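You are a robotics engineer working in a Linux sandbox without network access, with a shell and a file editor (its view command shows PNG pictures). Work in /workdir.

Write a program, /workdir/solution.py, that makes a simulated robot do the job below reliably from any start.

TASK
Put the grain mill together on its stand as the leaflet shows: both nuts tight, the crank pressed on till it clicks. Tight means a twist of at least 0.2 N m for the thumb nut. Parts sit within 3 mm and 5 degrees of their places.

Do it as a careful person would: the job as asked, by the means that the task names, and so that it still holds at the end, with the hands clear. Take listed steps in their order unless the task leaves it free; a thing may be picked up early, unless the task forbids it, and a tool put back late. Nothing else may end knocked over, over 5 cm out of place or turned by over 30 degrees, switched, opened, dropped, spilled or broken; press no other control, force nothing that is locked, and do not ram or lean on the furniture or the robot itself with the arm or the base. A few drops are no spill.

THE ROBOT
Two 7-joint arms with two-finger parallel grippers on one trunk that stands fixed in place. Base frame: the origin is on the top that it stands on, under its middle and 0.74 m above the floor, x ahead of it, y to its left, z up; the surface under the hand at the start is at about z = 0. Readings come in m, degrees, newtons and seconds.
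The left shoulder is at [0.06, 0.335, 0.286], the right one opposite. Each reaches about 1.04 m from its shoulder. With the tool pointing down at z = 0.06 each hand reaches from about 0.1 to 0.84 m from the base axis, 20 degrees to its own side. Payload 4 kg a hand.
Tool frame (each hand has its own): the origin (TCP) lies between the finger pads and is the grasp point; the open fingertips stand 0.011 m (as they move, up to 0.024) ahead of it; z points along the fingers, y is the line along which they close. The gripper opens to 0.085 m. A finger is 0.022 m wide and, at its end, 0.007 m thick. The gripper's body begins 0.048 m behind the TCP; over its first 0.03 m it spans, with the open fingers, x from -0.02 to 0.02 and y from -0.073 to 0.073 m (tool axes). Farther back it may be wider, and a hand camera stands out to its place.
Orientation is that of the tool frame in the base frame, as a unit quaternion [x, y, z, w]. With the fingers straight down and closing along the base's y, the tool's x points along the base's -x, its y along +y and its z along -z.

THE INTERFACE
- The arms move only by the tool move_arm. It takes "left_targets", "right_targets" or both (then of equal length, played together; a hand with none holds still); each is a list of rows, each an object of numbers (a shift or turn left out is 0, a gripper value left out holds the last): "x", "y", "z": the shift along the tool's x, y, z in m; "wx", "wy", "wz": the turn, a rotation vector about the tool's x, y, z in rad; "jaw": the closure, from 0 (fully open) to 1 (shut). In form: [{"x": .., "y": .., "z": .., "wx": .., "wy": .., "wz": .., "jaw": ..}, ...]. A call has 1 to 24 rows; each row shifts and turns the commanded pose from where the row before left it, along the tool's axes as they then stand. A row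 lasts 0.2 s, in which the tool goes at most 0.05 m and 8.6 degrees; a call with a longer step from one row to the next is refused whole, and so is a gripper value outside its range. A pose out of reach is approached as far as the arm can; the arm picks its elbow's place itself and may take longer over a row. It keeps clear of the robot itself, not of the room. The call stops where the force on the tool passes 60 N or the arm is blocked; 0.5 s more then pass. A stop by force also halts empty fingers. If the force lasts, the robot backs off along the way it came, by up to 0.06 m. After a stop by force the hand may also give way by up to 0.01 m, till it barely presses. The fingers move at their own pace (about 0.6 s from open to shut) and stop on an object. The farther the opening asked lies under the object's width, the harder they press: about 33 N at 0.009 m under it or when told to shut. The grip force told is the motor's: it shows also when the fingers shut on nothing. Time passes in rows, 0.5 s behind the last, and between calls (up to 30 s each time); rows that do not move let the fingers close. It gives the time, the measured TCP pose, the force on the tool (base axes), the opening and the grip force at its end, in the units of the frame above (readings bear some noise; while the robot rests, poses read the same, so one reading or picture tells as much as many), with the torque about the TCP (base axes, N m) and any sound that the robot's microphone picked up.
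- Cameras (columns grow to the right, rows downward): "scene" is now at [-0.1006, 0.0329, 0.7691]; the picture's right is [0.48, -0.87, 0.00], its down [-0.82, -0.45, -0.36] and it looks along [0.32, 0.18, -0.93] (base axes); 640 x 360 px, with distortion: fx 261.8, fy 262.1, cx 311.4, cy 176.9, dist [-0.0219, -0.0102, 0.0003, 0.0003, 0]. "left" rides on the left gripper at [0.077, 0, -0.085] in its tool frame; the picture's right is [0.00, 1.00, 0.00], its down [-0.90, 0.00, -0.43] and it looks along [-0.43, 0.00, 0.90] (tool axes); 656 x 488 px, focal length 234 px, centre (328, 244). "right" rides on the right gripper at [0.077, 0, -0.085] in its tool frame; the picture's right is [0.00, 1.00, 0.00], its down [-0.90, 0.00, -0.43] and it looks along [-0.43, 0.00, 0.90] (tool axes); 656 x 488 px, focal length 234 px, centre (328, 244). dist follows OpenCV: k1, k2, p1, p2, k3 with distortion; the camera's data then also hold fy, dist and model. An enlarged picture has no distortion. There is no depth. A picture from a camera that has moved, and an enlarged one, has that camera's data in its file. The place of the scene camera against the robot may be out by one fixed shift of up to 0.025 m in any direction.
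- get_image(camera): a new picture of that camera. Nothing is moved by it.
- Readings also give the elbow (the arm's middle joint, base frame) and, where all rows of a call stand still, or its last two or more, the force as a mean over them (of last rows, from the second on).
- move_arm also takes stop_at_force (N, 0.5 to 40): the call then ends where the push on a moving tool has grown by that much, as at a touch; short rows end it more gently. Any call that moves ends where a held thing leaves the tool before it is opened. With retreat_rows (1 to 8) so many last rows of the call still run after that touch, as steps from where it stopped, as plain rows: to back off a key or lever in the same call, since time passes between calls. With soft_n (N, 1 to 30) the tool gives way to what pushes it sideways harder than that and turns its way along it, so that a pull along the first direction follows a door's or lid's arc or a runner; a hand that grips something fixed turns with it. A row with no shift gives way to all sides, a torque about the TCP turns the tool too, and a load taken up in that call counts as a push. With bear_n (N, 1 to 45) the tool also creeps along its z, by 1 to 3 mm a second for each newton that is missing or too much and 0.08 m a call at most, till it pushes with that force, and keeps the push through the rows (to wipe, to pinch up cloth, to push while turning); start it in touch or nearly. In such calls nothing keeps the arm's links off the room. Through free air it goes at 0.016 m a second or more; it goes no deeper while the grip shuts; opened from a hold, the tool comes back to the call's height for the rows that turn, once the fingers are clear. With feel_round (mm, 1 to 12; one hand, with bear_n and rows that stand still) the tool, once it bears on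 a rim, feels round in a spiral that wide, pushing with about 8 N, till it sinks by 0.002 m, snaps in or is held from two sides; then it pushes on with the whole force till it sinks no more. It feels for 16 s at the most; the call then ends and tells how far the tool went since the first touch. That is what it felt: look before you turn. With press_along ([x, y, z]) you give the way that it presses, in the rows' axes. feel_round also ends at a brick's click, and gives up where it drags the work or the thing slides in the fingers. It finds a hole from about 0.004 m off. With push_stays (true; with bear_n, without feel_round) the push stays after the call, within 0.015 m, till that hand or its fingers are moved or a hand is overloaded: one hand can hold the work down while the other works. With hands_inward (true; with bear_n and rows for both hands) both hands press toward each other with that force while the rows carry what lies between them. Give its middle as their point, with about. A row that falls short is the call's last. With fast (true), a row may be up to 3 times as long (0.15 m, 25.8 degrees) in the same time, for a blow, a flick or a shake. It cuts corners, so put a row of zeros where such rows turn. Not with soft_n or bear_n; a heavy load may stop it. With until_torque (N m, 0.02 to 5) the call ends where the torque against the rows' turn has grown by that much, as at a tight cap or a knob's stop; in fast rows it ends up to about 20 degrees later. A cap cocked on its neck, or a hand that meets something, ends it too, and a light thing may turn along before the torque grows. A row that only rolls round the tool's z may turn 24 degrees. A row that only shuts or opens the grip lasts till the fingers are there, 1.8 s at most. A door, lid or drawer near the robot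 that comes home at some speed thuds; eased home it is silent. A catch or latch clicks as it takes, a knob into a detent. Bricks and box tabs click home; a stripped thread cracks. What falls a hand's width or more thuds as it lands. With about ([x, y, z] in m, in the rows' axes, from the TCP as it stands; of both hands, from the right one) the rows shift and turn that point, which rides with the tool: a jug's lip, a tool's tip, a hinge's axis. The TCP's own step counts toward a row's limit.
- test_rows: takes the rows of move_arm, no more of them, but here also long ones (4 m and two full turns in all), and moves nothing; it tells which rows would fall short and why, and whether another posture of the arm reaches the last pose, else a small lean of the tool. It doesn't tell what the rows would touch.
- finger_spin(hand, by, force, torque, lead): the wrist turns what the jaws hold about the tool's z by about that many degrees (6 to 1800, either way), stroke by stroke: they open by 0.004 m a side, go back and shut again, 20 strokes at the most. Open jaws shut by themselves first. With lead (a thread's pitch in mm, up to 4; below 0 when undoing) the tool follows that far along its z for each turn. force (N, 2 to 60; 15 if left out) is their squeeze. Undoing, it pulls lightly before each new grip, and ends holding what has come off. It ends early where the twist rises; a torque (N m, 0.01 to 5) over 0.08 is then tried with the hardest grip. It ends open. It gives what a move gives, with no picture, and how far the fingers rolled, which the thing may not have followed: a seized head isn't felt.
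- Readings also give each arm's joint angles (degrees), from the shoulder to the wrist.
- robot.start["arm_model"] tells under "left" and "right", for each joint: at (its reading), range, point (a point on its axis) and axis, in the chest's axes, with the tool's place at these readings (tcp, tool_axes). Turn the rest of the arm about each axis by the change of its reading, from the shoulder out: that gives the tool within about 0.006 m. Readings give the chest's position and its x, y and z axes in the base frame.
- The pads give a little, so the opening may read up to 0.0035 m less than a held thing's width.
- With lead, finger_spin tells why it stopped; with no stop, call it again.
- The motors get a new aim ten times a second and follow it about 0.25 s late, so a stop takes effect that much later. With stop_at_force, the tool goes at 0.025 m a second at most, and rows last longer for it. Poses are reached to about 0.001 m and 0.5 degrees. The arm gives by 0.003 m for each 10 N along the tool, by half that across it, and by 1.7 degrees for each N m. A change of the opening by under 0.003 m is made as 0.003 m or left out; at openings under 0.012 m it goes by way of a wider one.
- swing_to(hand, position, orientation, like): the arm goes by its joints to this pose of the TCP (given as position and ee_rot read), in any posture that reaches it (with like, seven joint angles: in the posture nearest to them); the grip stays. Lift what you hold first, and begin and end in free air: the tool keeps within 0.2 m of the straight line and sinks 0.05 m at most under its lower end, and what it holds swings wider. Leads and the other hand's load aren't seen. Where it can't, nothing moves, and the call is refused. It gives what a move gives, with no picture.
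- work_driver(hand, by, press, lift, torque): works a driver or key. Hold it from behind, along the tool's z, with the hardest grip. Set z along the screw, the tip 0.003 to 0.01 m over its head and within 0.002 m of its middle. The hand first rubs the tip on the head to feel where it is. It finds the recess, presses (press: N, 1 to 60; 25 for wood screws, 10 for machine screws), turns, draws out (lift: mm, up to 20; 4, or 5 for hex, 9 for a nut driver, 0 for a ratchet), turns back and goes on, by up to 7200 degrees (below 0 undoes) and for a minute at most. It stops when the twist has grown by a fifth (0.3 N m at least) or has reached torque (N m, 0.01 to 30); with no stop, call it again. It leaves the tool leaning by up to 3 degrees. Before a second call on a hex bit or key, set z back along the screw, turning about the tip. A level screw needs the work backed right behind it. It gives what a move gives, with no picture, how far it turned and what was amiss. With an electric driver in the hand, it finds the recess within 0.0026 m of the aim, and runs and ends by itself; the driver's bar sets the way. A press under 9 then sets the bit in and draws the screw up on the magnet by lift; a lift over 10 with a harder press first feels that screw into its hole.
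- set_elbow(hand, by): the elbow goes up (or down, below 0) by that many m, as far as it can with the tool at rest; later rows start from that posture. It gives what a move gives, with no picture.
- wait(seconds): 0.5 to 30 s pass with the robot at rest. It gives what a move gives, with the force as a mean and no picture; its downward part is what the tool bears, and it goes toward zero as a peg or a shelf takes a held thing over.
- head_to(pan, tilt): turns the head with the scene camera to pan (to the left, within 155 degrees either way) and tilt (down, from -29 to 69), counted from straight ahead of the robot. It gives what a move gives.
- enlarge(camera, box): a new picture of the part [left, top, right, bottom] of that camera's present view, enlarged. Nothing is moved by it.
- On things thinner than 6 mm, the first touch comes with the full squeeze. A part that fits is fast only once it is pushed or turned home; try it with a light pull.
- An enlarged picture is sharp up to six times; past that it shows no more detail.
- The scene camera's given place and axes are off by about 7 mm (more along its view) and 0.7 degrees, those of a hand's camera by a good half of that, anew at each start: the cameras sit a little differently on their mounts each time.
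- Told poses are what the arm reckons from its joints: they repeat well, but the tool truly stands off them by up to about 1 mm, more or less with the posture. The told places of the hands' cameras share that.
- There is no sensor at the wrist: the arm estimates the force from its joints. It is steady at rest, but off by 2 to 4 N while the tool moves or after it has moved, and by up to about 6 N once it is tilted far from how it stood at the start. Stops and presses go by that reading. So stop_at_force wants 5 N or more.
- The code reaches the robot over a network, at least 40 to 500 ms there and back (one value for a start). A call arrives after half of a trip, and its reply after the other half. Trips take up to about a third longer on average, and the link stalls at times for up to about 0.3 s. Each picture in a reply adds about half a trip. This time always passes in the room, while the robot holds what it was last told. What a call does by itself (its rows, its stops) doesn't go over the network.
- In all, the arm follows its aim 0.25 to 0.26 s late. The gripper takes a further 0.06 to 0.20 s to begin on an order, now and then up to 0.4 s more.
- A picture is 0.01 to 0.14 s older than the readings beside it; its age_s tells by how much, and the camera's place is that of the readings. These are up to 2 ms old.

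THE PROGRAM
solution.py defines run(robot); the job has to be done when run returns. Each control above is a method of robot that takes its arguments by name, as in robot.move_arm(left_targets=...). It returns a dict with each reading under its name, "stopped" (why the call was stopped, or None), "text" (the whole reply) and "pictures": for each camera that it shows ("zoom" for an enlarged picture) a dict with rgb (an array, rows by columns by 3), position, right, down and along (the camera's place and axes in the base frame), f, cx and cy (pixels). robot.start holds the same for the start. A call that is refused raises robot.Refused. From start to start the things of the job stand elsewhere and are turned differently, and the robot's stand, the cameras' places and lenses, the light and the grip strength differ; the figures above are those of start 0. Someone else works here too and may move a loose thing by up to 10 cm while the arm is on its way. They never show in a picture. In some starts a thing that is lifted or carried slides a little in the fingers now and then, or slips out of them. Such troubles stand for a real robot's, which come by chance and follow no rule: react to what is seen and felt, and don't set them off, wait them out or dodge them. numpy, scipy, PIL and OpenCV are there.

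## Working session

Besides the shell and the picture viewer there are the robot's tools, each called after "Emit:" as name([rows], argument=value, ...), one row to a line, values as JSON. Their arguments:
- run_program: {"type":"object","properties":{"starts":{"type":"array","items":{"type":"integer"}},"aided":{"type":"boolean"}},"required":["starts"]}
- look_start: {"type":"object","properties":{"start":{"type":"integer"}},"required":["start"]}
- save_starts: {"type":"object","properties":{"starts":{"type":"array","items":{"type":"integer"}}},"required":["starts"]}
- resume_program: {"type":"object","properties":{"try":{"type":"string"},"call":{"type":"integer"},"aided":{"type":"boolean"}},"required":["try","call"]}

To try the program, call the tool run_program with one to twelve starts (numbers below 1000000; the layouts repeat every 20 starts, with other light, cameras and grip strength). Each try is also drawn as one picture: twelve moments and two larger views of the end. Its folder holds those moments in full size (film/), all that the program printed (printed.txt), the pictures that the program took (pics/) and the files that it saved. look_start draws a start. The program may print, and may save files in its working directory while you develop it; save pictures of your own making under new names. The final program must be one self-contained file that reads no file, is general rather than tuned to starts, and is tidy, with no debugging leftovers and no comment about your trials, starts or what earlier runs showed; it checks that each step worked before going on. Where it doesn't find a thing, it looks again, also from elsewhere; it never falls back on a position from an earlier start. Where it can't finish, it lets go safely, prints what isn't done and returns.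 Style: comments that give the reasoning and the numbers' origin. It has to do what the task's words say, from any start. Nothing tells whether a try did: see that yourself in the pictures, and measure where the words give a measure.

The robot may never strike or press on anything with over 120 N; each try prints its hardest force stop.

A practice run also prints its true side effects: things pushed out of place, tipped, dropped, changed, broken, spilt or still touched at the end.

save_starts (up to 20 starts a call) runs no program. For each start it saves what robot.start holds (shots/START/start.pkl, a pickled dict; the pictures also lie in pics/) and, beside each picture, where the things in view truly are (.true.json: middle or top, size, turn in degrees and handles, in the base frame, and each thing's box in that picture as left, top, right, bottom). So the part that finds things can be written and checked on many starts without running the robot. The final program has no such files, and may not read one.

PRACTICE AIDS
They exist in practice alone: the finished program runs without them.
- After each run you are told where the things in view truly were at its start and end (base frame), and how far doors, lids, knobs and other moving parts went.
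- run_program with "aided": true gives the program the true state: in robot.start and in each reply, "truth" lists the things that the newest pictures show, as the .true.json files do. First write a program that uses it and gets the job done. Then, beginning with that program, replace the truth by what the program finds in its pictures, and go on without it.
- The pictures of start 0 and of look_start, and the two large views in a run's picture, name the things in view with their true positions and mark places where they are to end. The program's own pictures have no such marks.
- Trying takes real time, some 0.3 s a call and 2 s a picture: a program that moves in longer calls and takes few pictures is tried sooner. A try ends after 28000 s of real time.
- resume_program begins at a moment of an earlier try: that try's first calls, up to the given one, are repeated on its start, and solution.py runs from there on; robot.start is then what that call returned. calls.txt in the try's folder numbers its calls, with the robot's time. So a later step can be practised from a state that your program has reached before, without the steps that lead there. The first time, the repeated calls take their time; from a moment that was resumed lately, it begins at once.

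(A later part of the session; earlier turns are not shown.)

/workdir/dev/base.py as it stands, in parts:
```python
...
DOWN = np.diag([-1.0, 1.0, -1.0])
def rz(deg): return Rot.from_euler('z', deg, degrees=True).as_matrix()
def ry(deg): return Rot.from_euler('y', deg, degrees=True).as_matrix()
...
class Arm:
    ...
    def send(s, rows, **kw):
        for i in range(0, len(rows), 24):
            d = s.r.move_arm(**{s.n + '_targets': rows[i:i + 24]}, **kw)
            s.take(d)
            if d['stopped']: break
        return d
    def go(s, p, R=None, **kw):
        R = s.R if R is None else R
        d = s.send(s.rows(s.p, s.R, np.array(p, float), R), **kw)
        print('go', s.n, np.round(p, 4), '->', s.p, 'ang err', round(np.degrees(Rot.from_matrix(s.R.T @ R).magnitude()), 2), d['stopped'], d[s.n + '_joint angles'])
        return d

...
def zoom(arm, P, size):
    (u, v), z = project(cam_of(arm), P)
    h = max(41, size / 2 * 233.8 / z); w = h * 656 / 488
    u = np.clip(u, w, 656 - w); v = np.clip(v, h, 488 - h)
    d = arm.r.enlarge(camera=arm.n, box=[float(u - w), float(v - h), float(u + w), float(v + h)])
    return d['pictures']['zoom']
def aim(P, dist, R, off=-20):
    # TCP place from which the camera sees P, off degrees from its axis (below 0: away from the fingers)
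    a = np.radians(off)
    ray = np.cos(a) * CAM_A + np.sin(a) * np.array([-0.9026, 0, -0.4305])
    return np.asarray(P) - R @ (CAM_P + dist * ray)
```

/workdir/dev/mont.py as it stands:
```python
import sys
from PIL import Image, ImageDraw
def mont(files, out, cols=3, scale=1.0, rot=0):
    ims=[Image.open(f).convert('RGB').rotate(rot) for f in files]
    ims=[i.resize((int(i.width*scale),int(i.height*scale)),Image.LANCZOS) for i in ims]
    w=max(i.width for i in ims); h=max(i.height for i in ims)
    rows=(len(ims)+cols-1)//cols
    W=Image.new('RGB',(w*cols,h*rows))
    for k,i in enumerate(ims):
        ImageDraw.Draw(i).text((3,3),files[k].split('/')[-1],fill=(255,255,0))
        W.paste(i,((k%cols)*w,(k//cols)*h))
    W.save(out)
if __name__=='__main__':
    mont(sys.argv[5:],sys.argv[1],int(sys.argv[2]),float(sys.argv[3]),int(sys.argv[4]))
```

View /tmp/m.png

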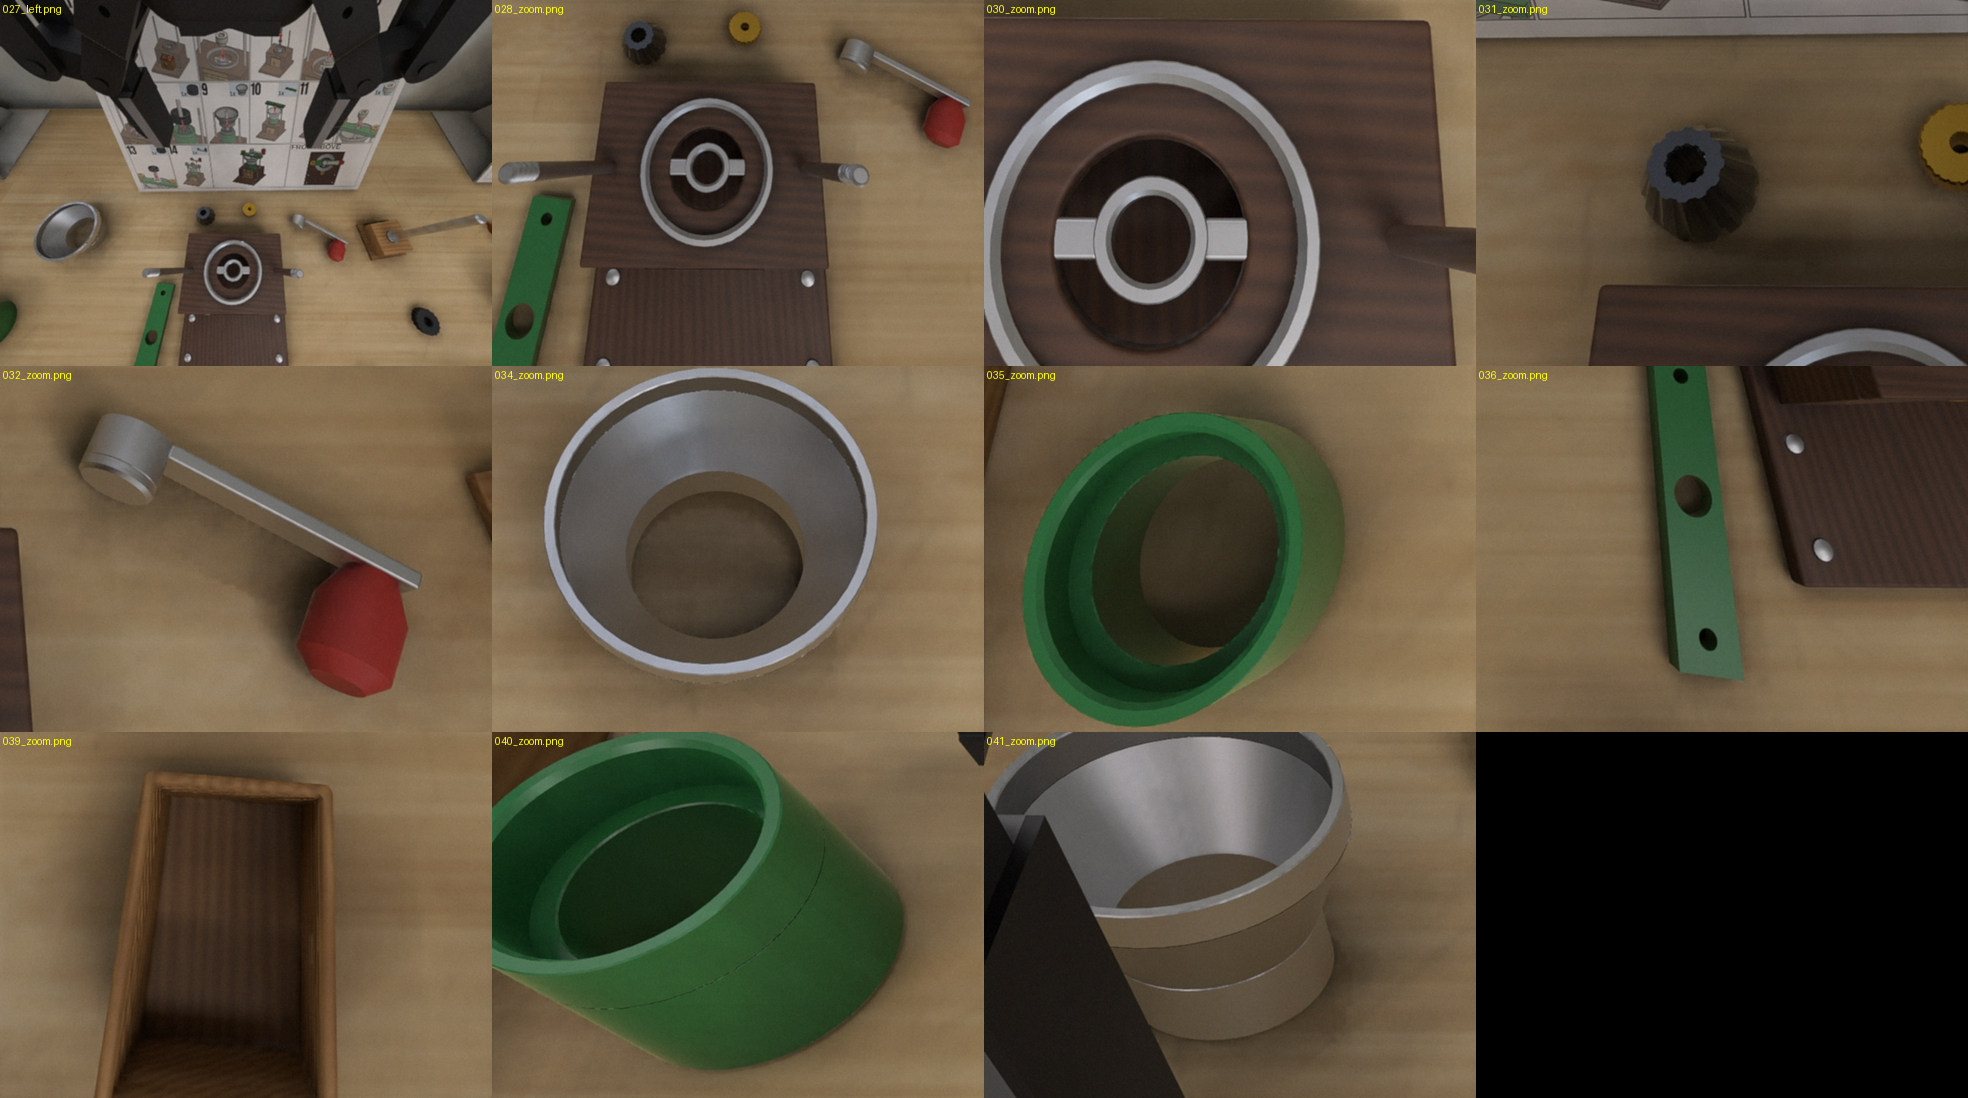

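View /tmp/m2.png

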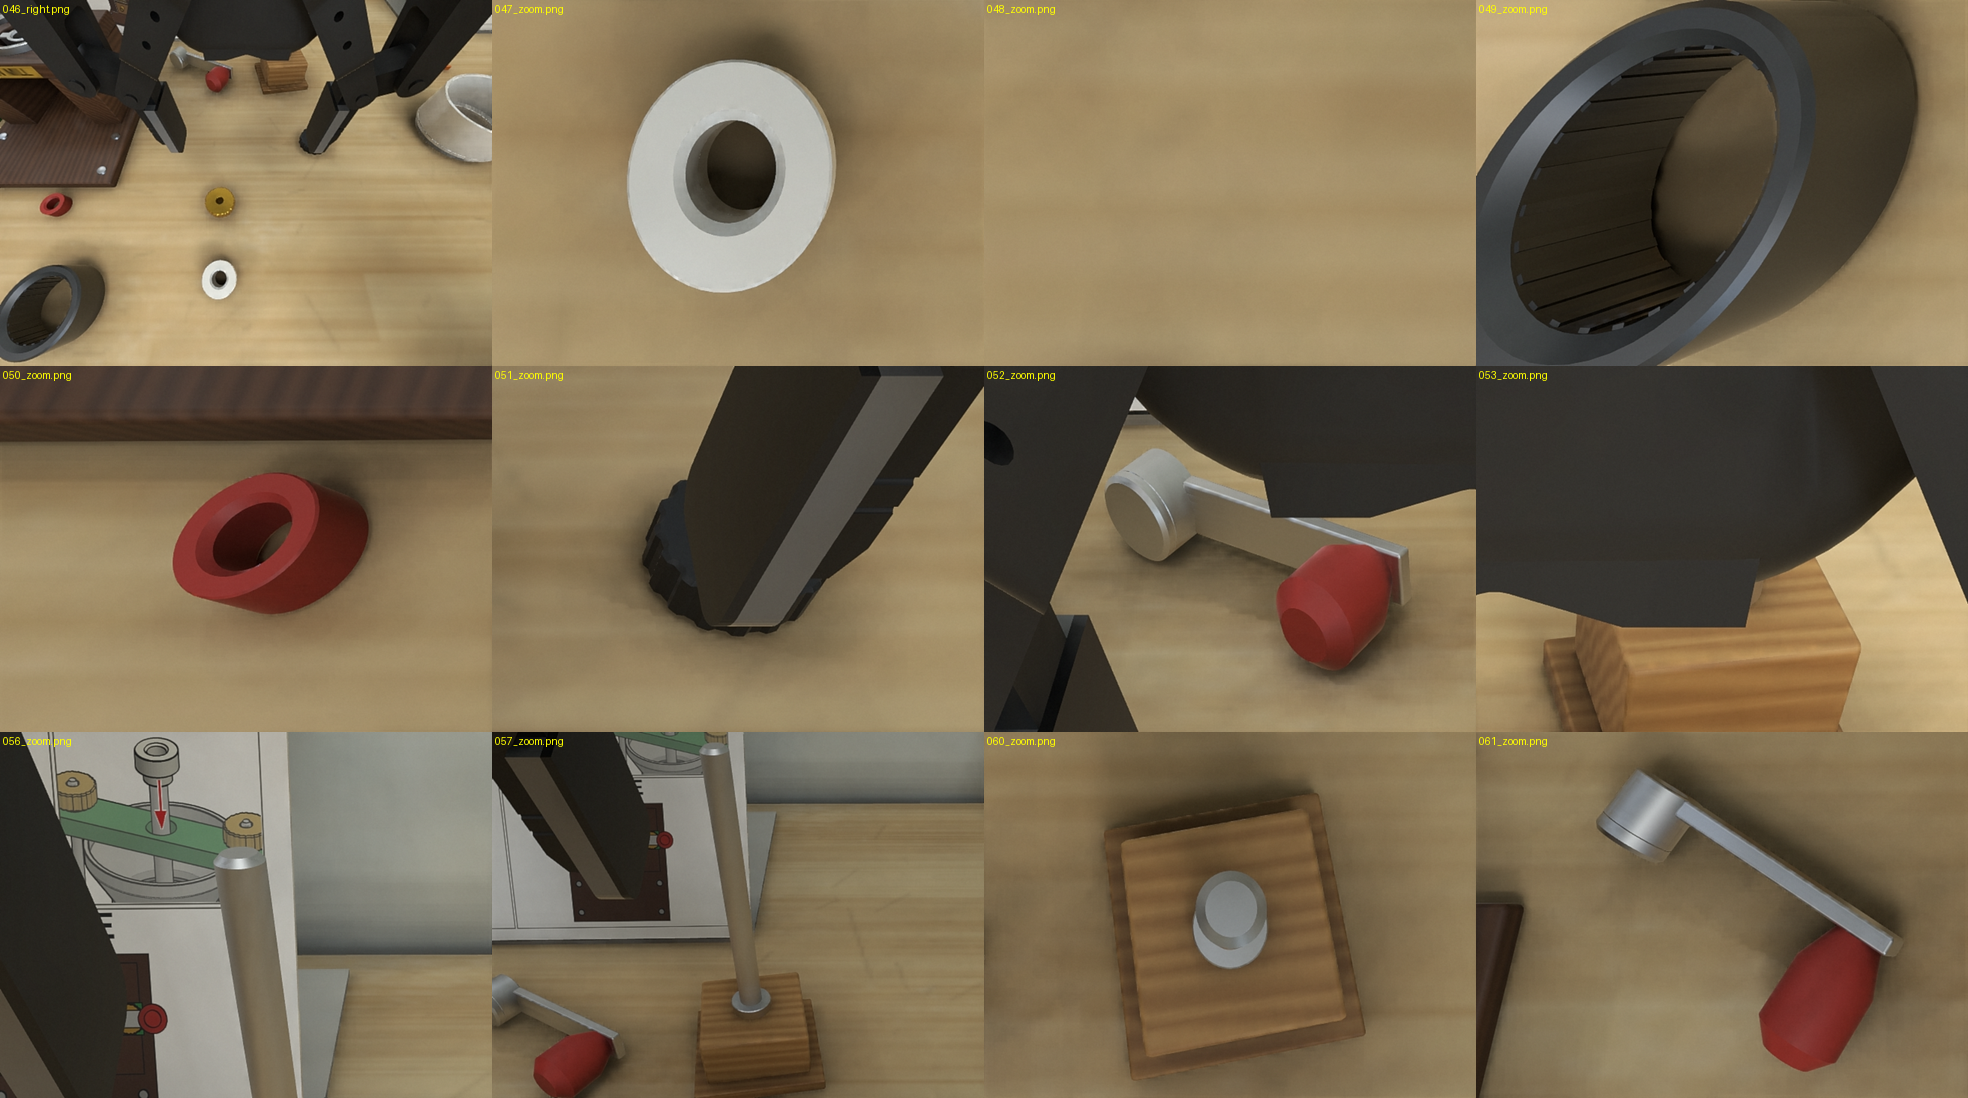

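```bash
cd /workdir; cat > /tmp/a.py <<'EOF'
import pickle,numpy as np
from scipy.spatial.transform import Rotation as Rot
np.set_printoptions(precision=4,suppress=True,linewidth=200)
for s in range(0,20):
    d=pickle.load(open(f'shots/{s}/start.pkl','rb'))
    o=[]
    for h in ('left','right'):
        p=np.array(d[h+'_position']);R=Rot.from_quat(d[h+'_ee_rot']).as_matrix();c=d['pictures'][h]
        o.append(f"{p} {R.T@(c['position']-p)} {R.T@c['along']} {c['f']}")
    print(s,' | '.join(o), d['head pan, tilt'], d['chest position'])
for s in (0,19,7):
    d=pickle.load(open(f'shots/{s}/start.pkl','rb'))
    print(d['left_joint angles'],d['right_joint angles'],{k:v for k,v in d['pictures']['scene'].items() if k!='rgb'})
EOF
python3 /tmp/a.py; python3 dev/mont.py /tmp/m.png 3 1 0 shots/{12,13,14,16,18,19}/pics/000_scene.png
```

```text
0 [0.4109 0.2063 0.3589] [ 0.0762 -0.0005 -0.0838] [-0.429   0.0004  0.9032] 233.8 | [ 0.4011 -0.2261  0.3619] [ 0.0773 -0.0001 -0.0852] [-0.4298  0.0011  0.903 ] 233.8 [29.0, 68.8] [0.0, -0.0, 0.2858]
1 [0.4281 0.1684 0.3267] [ 0.0762 -0.0007 -0.0837] [-0.4288  0.0002  0.9034] 233.8 | [ 0.4834 -0.2484  0.3237] [ 0.0772 -0.0003 -0.0847] [-0.4299 -0.0002  0.9028] 233.8 [0.8, 63.2] [-0.0002, 0.0001, 0.2859]
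2 [0.4211 0.185  0.3766] [ 0.0767  0.0008 -0.0836] [-0.4306  0.0005  0.9026] 233.8 | [ 0.3374 -0.1672  0.4074] [ 0.0768 -0.0005 -0.0848] [-0.4304  0.0003  0.9027] 233.8 [25.2, 58.8] [-0.0, 0.0, 0.2859]
3 [0.3366 0.1663 0.4081] [ 0.0775  0.0011 -0.0836] [-0.4296 -0.0006  0.903 ] 233.8 | [ 0.3523 -0.1334  0.4154] [ 0.0765  0.0001 -0.0852] [-0.4303 -0.0008  0.9027] 233.8 [14.6, 62.6] [-0.0001, -0.0001, 0.2858]
4 [0.4271 0.1705 0.3503] [ 0.078   0.0003 -0.0836] [-0.4283  0.0011  0.9036] 233.8 | [ 0.3404 -0.1599  0.4173] [ 0.0765  0.0003 -0.085 ] [-0.4286 -0.0002  0.9035] 233.8 [7.0, 65.0] [0.0002, 0.0, 0.2857]
5 [0.3556 0.1222 0.3751] [ 0.0757  0.0007 -0.0838] [-0.4296  0.0006  0.903 ] 233.8 | [ 0.4109 -0.2042  0.3793] [ 0.0772 -0.0004 -0.0851] [-0.4304  0.0008  0.9026] 233.8 [-16.9, 67.4] [-0.0001, 0.0, 0.2858]
6 [0.4577 0.0453 0.3643] [ 0.0759  0.0007 -0.0836] [-0.431   0.0011  0.9024] 233.8 | [ 0.4275 -0.4585  0.3895] [ 0.0768 -0.0003 -0.0849] [-0.4317 -0.0007  0.902 ] 233.8 [13.9, 59.9] [0.0001, 0.0, 0.2858]
7 [0.3412 0.1594 0.3823] [ 0.0762 -0.0011 -0.0835] [-0.43   -0.0007  0.9028] 233.8 | [ 0.3687 -0.074   0.3446] [ 0.0771  0.0002 -0.0851] [-0.4293 -0.0014  0.9031] 233.8 [26.0, 63.7] [-0.0, -0.0001, 0.2859]
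8 [0.4543 0.0723 0.3654] [ 0.078   0.0006 -0.0824] [-0.4297  0.0003  0.903 ] 233.8 | [ 0.3242 -0.1915  0.4087] [ 0.0762  0.0001 -0.0852] [-0.4279  0.0007  0.9038] 233.8 [-4.8, 63.6] [-0.0001, -0.0, 0.2858]
9 [0.357  0.1188 0.4154] [ 0.0778  0.0005 -0.084 ] [-0.4312  0.0009  0.9022] 233.8 | [ 0.4259 -0.1717  0.3581] [ 0.0767 -0.0001 -0.0849] [-0.4301  0.0015  0.9027] 233.8 [2.5, 66.7] [0.0001, 0.0001, 0.2857]
10 [ 0.5414 -0.0507  0.3333] [ 0.0774  0.0011 -0.0836] [-0.4308  0.0011  0.9024] 233.8 | [ 0.3944 -0.4872  0.3236] [ 0.0763 -0.0004 -0.0848] [-0.4315  0.0003  0.9022] 233.8 [-20.9, 66.7] [-0.0, -0.0001, 0.286]
11 [0.4214 0.1834 0.3713] [ 0.0761 -0.0009 -0.0841] [-0.4291  0.0013  0.9033] 233.8 | [ 0.3556 -0.1238  0.4049] [ 0.0769  0.0001 -0.085 ] [-0.429   0.001   0.9034] 233.8 [7.7, 63.6] [0.0001, 0.0, 0.2858]
12 [ 0.5377 -0.0774  0.3021] [ 0.0756 -0.0006 -0.0836] [-0.4307  0.0001  0.9025] 233.8 | [ 0.3156 -0.4424  0.4261] [ 0.0775  0.0001 -0.0851] [-0.4309 -0.0009  0.9024] 233.8 [14.4, 68.8] [-0.0001, -0.0001, 0.286]
13 [0.3349 0.1719 0.4199] [ 0.0777  0.0007 -0.0833] [-0.4303  0.0015  0.9027] 233.8 | [ 0.3563 -0.1198  0.3961] [ 0.0768 -0.0001 -0.0851] [-0.4312  0.      0.9023] 233.8 [9.6, 61.4] [-0.0, -0.0001, 0.2858]
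14 [0.4164 0.1956 0.3552] [ 0.0781  0.0002 -0.0835] [-0.4313  0.0005  0.9022] 233.8 | [ 0.3636 -0.0961  0.3609] [ 0.0765  0.0002 -0.0851] [-0.4302 -0.0002  0.9028] 233.8 [9.4, 65.8] [-0.0001, -0.0002, 0.2859]
15 [0.3586 0.1117 0.4231] [ 0.0769 -0.0009 -0.0837] [-0.4315 -0.0002  0.902 ] 233.8 | [ 0.3253 -0.1895  0.4262] [ 0.0768  0.0003 -0.0851] [-0.4301 -0.0002  0.9029] 233.8 [11.9, 68.8] [0.0, -0.0, 0.2858]
16 [0.4357 0.1474 0.3398] [ 0.0771  0.0011 -0.0837] [-0.4305  0.002   0.9027] 233.8 | [ 0.412  -0.2039  0.3854] [ 0.0765 -0.0001 -0.0849] [-0.4299  0.0014  0.9029] 233.8 [-6.1, 63.9] [0.0, -0.0001, 0.2859]
17 [0.3488 0.1416 0.3829] [ 0.0764 -0.0007 -0.0839] [-0.4291  0.0012  0.9033] 233.8 | [ 0.3435 -0.1526  0.3971] [ 0.077   0.0001 -0.0851] [-0.4304  0.0018  0.9027] 233.8 [13.0, 63.7] [-0.0, 0.0, 0.2857]
18 [0.3482 0.464  0.3777] [ 0.077  -0.0009 -0.0839] [-0.4306  0.0008  0.9025] 233.8 | [ 0.3757 -0.0181  0.3021] [ 0.0768  0.0005 -0.0849] [-0.4308  0.0021  0.9025] 233.8 [16.5, 63.4] [0.0, 0.0, 0.2858]
19 [ 0.5396 -0.0644  0.3021] [ 0.0774  0.0007 -0.0838] [-0.4298 -0.0003  0.9029] 233.8 | [ 0.3897 -0.5049  0.3318] [ 0.0768 -0.0002 -0.0852] [-0.4298  0.0007  0.9028] 233.8 [-28.3, 59.3] [0.0, -0.0, 0.2857]
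[-2.3, 9.5, -26.1, 87.5, 4.3, 83.8, 156.0] [-41.3, 26.9, -89.0, 88.5, 27.0, 90.8, 132.8] {'position': array([-0.1006,  0.0329,  0.7691]), 'right': array([ 0.4848, -0.8746,  0.    ]), 'down': array([-0.8152, -0.4518, -0.3624]), 'along': array([ 0.3169,  0.1757, -0.932 ]), 'f': 261.8, 'cx': 311.4, 'cy': 176.9, 'fy': 262.1, 'dist': array([-0.0219, -0.0102,  0.0003,  0.0003,  0.    ]), 'model': 'radial', 'age_s': 0.069}
[36.0, 47.9, -11.6, 35.0, 8.7, 97.6, 137.3] [-1.1, 9.2, 32.4, 93.0, -5.0, 79.4, -146.0] {'position': array([-0.0856, -0.0401,  0.7817]), 'right': array([-0.4734, -0.8809,  0.    ]), 'down': array([-0.7571,  0.4069, -0.5111]), 'along': array([ 0.4502, -0.242 , -0.8595]), 'f': 315.6, 'cx': 311.4, 'cy': 176.9, 'fy': 315.9, 'dist': array([-0.0219, -0.0102,  0.0003,  0.0003,  0.    ]), 'model': 'radial', 'age_s': 0.037}
[13.3, 2.8, -19.0, 90.0, 1.1, 87.5, 147.7] [29.4, 13.0, -12.9, 85.1, 2.8, 82.3, 137.6] {'position': array([-0.0908,  0.0336,  0.7754]), 'right': array([ 0.4381, -0.8989,  0.    ]), 'down': array([-0.8058, -0.3927, -0.4432]), 'along': array([ 0.3984,  0.1942, -0.8964]), 'f': 323.7, 'cx': 311.4, 'cy': 176.9, 'fy': 324.0, 'dist': array([-0.0219, -0.0102,  0.0003,  0.0003,  0.    ]), 'model': 'radial', 'age_s': 0.032}
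```

View /tmp/m.png

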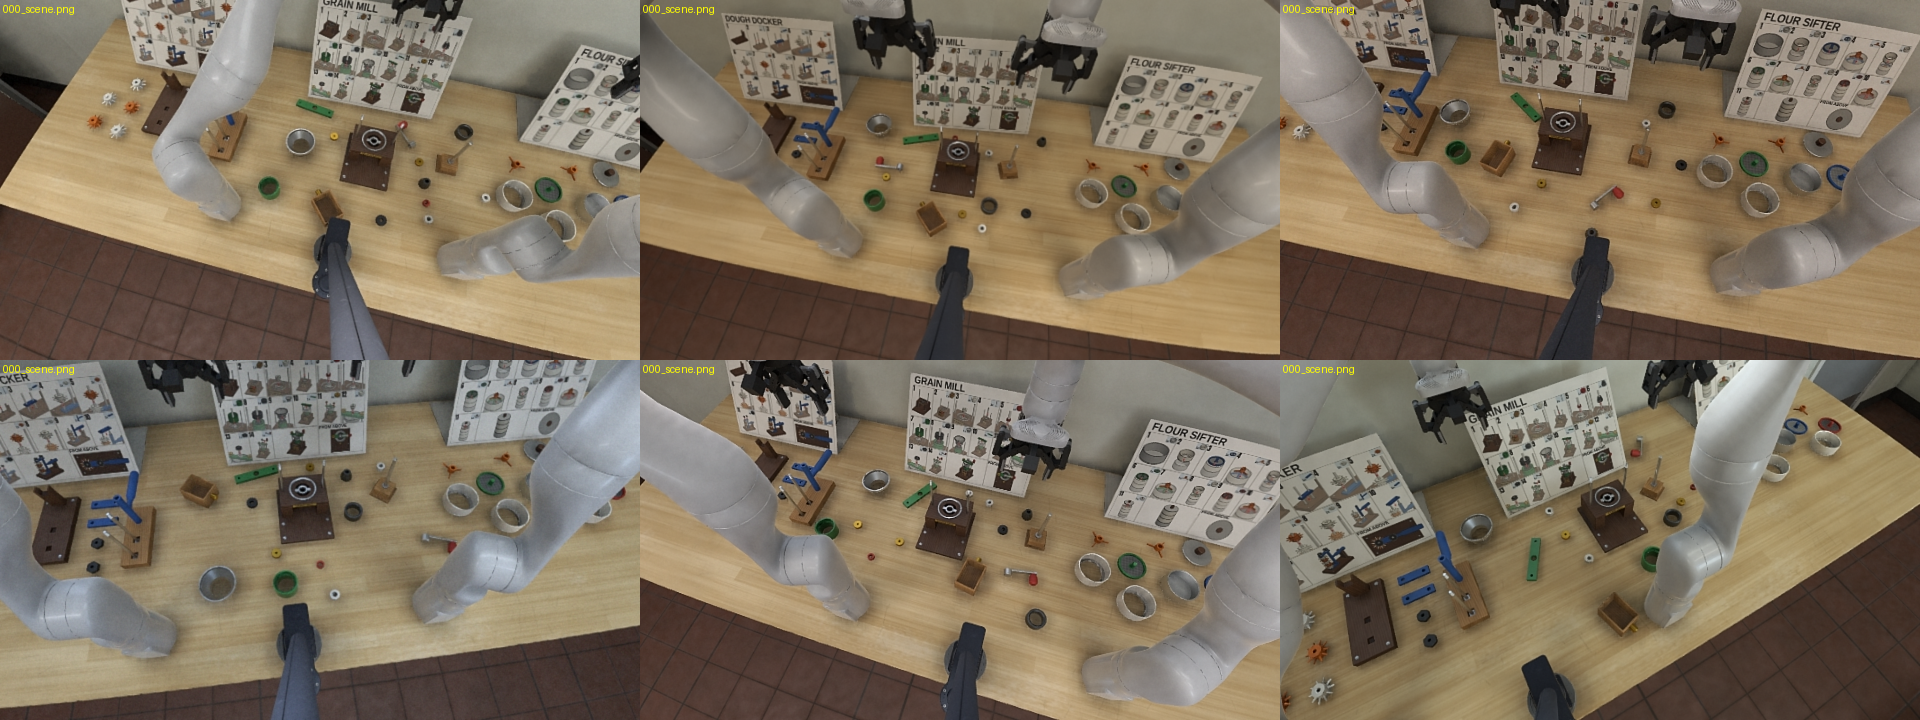

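```bash
cd /workdir; cat > dev/e3.py <<'EOF'
def run(robot):
    L = Arm(robot, 'left'); R = Arm(robot, 'right')
    log = []
    def shot(A, P, size, tag):
        p = zoom(A, P, size)
        log.append(dict(tag=tag, hand=A.n, pic=p, p=A.p, R=A.R, q=A.last[A.n + '_joint angles'], w=A.w))
    S = np.array([0.39, 0.045, 0.07])
    R.go([0.3, -0.3, 0.36], DOWN)
    for yaw, tilt, dist in [(0, 0, 0.3), (0, 30, 0.25), (45, 0, 0.3), (90, 0, 0.3), (90, 25, 0.3), (135, 0, 0.3), (180, 0, 0.3), (180, -15, 0.33), (90, 0, 0.3), (0, 0, 0.3), (-45, 10, 0.3)]:
        Rm = rz(-yaw) @ ry(-tilt) @ DOWN
        p = aim(S, dist, Rm, -8)
        p[2] = max(p[2], 0.24)
        L.go(p, Rm)
        shot(L, S + [-0.03, 0, 0.01], 0.24, 'stand')
        shot(L, S, 0.08, 'seat')
    L.go([0.33, 0.10, 0.30], DOWN)
    # the left hand from its side and front
    R.go([0.33, -0.2, 0.36], rz(90) @ DOWN)
    Rm = rz(90) @ ry(-65) @ DOWN
    R.go(aim([0.33, 0.10, 0.37], 0.33, Rm, -10), Rm)
    shot(R, [0.31, 0.10, 0.37], 0.25, 'hand')
    shot(R, [0.33, 0.10, 0.32], 0.1, 'hand')
    L.send([dict(jaw=0.75)]); 
    shot(R, [0.33, 0.10, 0.32], 0.1, 'hand')
    shot(L, L.p + [0, 0, -0.01], 0.08, 'fing')
    L.go([0.33, 0.10, 0.30], rz(-90) @ DOWN)
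    shot(R, [0.33, 0.10, 0.37], 0.25, 'hand')
    for j in (0, 0.3, 0.6, 1):
        d = L.send([dict(jaw=j)]); print(j, L.w, d['left_grasp_force'], d['clock'])
        shot(R, [0.33, 0.10, 0.33], 0.12, 'hand')
        shot(L, L.p + [0, 0, -0.01], 0.08, 'fing')
    print(robot.test_rows(left_targets=[dict(x=0.3), dict(x=-1.5)]))
    pickle.dump(log, open('log.pkl', 'wb'))
EOF
cat dev/base.py dev/e3.py > solution.py
```

```text
(no output)
```

Emit:
run_program(starts=[0])

```text
start 0: the program ran to its end; ended at 39 s after 57 calls; force stops 0; side effects: none; picture: runs/004_start0/film.png
truly, at the start (base frame, m): flour bin middle [0.141, 0.197, 0.023], turned -94.0 degrees; bush middle [0.184, -0.13, 0.009], turned -147.0 degrees; spindle middle [0.428, -0.196, 0.081], turned -81.0 degrees; spacer middle [0.243, 0.024, 0.005], turned 146.0 degrees; cone burr middle [0.466, 0.107, 0.013], turned 19.0 degrees; burr housing middle [0.306, 0.397, 0.019], turned 127.0 degrees; ring burr middle [0.168, -0.016, 0.012], turned 163.0 degrees; hopper middle [0.433, 0.307, 0.023], turned -106.0 degrees; bridge middle [0.296, 0.163, 0.005], turned -6.0 degrees; bush middle [0.107, -0.155, 0.009], turned -170.0 degrees; setting ring middle [0.315, -0.223, 0.005], turned 7.0 degrees; thumb nut middle [0.477, 0.028, 0.007], turned -168.0 degrees; thumb nut middle [0.244, -0.126, 0.007], turned 91.0 degrees; crank middle [0.429, -0.084, 0.012], turned -120.0 degrees; spindle holder middle [0.428, -0.196, 0.015], turned -81.0 degrees; grain mill leaflet middle [0.613, 0.031, 0.133], turned -89.0 degrees
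truly, at the end (base frame, m): flour bin middle [0.141, 0.197, 0.023], turned -94.0 degrees; bush middle [0.184, -0.13, 0.009], turned -147.0 degrees; spindle middle [0.428, -0.196, 0.081], turned -81.0 degrees; spacer middle [0.243, 0.024, 0.005], turned 146.0 degrees; cone burr middle [0.466, 0.107, 0.013], turned 19.0 degrees; burr housing middle [0.306, 0.397, 0.019], turned 127.0 degrees; ring burr middle [0.168, -0.016, 0.012], turned 163.0 degrees; hopper middle [0.433, 0.307, 0.023], turned -106.0 degrees; bridge middle [0.296, 0.163, 0.005], turned -6.0 degrees; bush middle [0.107, -0.155, 0.009], turned -170.0 degrees; setting ring middle [0.315, -0.223, 0.005], turned 7.0 degrees; thumb nut middle [0.477, 0.028, 0.007], turned -168.0 degrees; thumb nut middle [0.244, -0.126, 0.007], turned 91.0 degrees; crank middle [0.429, -0.084, 0.012], turned -120.0 degrees; grain mill leaflet middle [0.613, 0.031, 0.133], turned -89.0 degrees; spindle holder middle [0.428, -0.196, 0.015], turned -81.0 degrees
go right [ 0.3  -0.3   0.36] -> [ 0.2999 -0.3007  0.3601] ang err 0.43 None [-78.2, 29.9, -122.3, 104.3, 25.1, 92.2, 133.2]
go left [0.3768 0.045  0.2711] -> [0.3765 0.0448 0.2708] ang err 0.28 None [19.6, 21.0, -31.5, 90.9, 11.6, 71.3, 126.8]
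go left [0.3149 0.045  0.24  ] -> [0.315  0.0454 0.241 ] ang err 0.23 None [49.6, 8.8, -23.2, 119.8, 42.7, 50.9, 80.3]
go left [0.3807 0.0543 0.2711] -> [0.3805 0.0549 0.2707] ang err 0.71 None [8.6, 23.7, -45.6, 91.3, 17.1, 72.3, 168.5]
go left [0.39   0.0582 0.2711] -> [0.3906 0.0576 0.271 ] ang err 0.3 None [-2.9, 59.2, -104.6, 89.8, 58.6, 102.7, 175.4]
go left [0.39   0.142  0.2467] -> [0.3894 0.142  0.2472] ang err 0.42 None [-28.2, 80.0, -128.8, 112.0, 64.7, 95.7, 175.5]
go left [0.3993 0.0543 0.2711] -> [0.3911 0.1204 0.2525] ang err 39.09 None [-10.6, 86.6, -140.4, 106.8, 70.9, 117.4, 175.4]
go left [0.4032 0.045  0.2711] -> [0.3895 0.1199 0.2524] ang err 81.24 None [-10.5, 86.4, -140.3, 107.1, 70.8, 117.2, 175.1]
go left [0.352  0.045  0.2977] -> [0.3882 0.1191 0.2525] ang err 84.24 None [-10.3, 86.2, -140.2, 107.3, 70.7, 117.2, 175.2]
go left [0.39   0.0582 0.2711] -> [0.3907 0.058  0.272 ] ang err 0.5 None [1.4, 68.0, -115.6, 89.3, 65.8, 114.3, 168.8]
go left [0.3768 0.045  0.2711] -> [0.3761 0.0452 0.2701] ang err 0.36 None [-3.3, 49.0, -92.3, 90.4, 49.0, 91.3, 91.9]
go left [0.3561 0.0111 0.2658] -> [0.3568 0.0115 0.2663] ang err 0.46 None [12.3, 39.1, -73.9, 88.6, 45.2, 88.1, 45.0]
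go left [0.33 0.1  0.3 ] -> [0.3307 0.1001 0.2996] ang err 0.57 None [-14.8, 44.0, -102.2, 98.5, 42.9, 91.8, 90.4]
go right [ 0.33 -0.2   0.36] -> [ 0.3297 -0.1989  0.3592] ang err 0.61 None [-24.2, 53.8, -126.2, 97.0, 44.9, 113.9, 175.4]
go right [ 0.33   -0.1159  0.4583] -> [ 0.3305 -0.1168  0.459 ] ang err 0.08 None [-36.9, 81.6, -152.9, 113.0, 56.0, 75.0, 170.7]
go left [0.33 0.1  0.3 ] -> [0.33   0.1001 0.2997] ang err 0.3 None [-6.0, 60.1, -118.2, 98.6, 54.0, 109.1, 163.7]
0 0.0849 0.0 34.0
0.3 0.06 0.1 35.4
0.6 0.034 0.0 36.7
1 0.0 26.5 38.3
{'stopped': None, 'text': 'left hand would fall short: row 1, 2 (row 1: joint 6, 7 at its end (1 is at the shoulder); short by 0.101 m and 0.0 degrees; no clear posture reaches the last pose from here)', 'left hand would fall short': 'row 1, 2 (row 1: joint 6, 7 at its end (1 is at the shoulder); short by 0.101 m and 0.0 degrees; no clear posture reaches the last pose from here)', 'pictures': {}}
```

```bash
cd /workdir; ls runs/004_start0; cat > /tmp/a.py <<'EOF'
import pickle,numpy as np,cv2
log=pickle.load(open('runs/004_start0/log.pkl','rb'))
ims=[e['pic']['rgb'] for e in log if e['tag'] in('hand','fing')]
sel=[0,4,5,9,11,10]
W=np.vstack([np.hstack([ims[i][::-1,::-1] for i in sel[:3]]),np.hstack([ims[i][::-1,::-1] for i in sel[3:]])])
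W=(255*(W/255.)**0.6).astype(np.uint8)
cv2.imwrite('/tmp/m.png',W[...,::-1])
ims=[e['pic']['rgb'] for e in log if e['tag'] in('stand',)]
W=np.vstack([np.hstack([ims[i][::-1,::-1] for i in (0,1,2)]),np.hstack([ims[i][::-1,::-1] for i in (3,4,10)])])
cv2.imwrite('/tmp/m2.png',W[...,::-1])
EOF
python3 /tmp/a.py
```

```text
calls.txt
film
film.png
log.pkl
pics
printed.txt
solution.py
```

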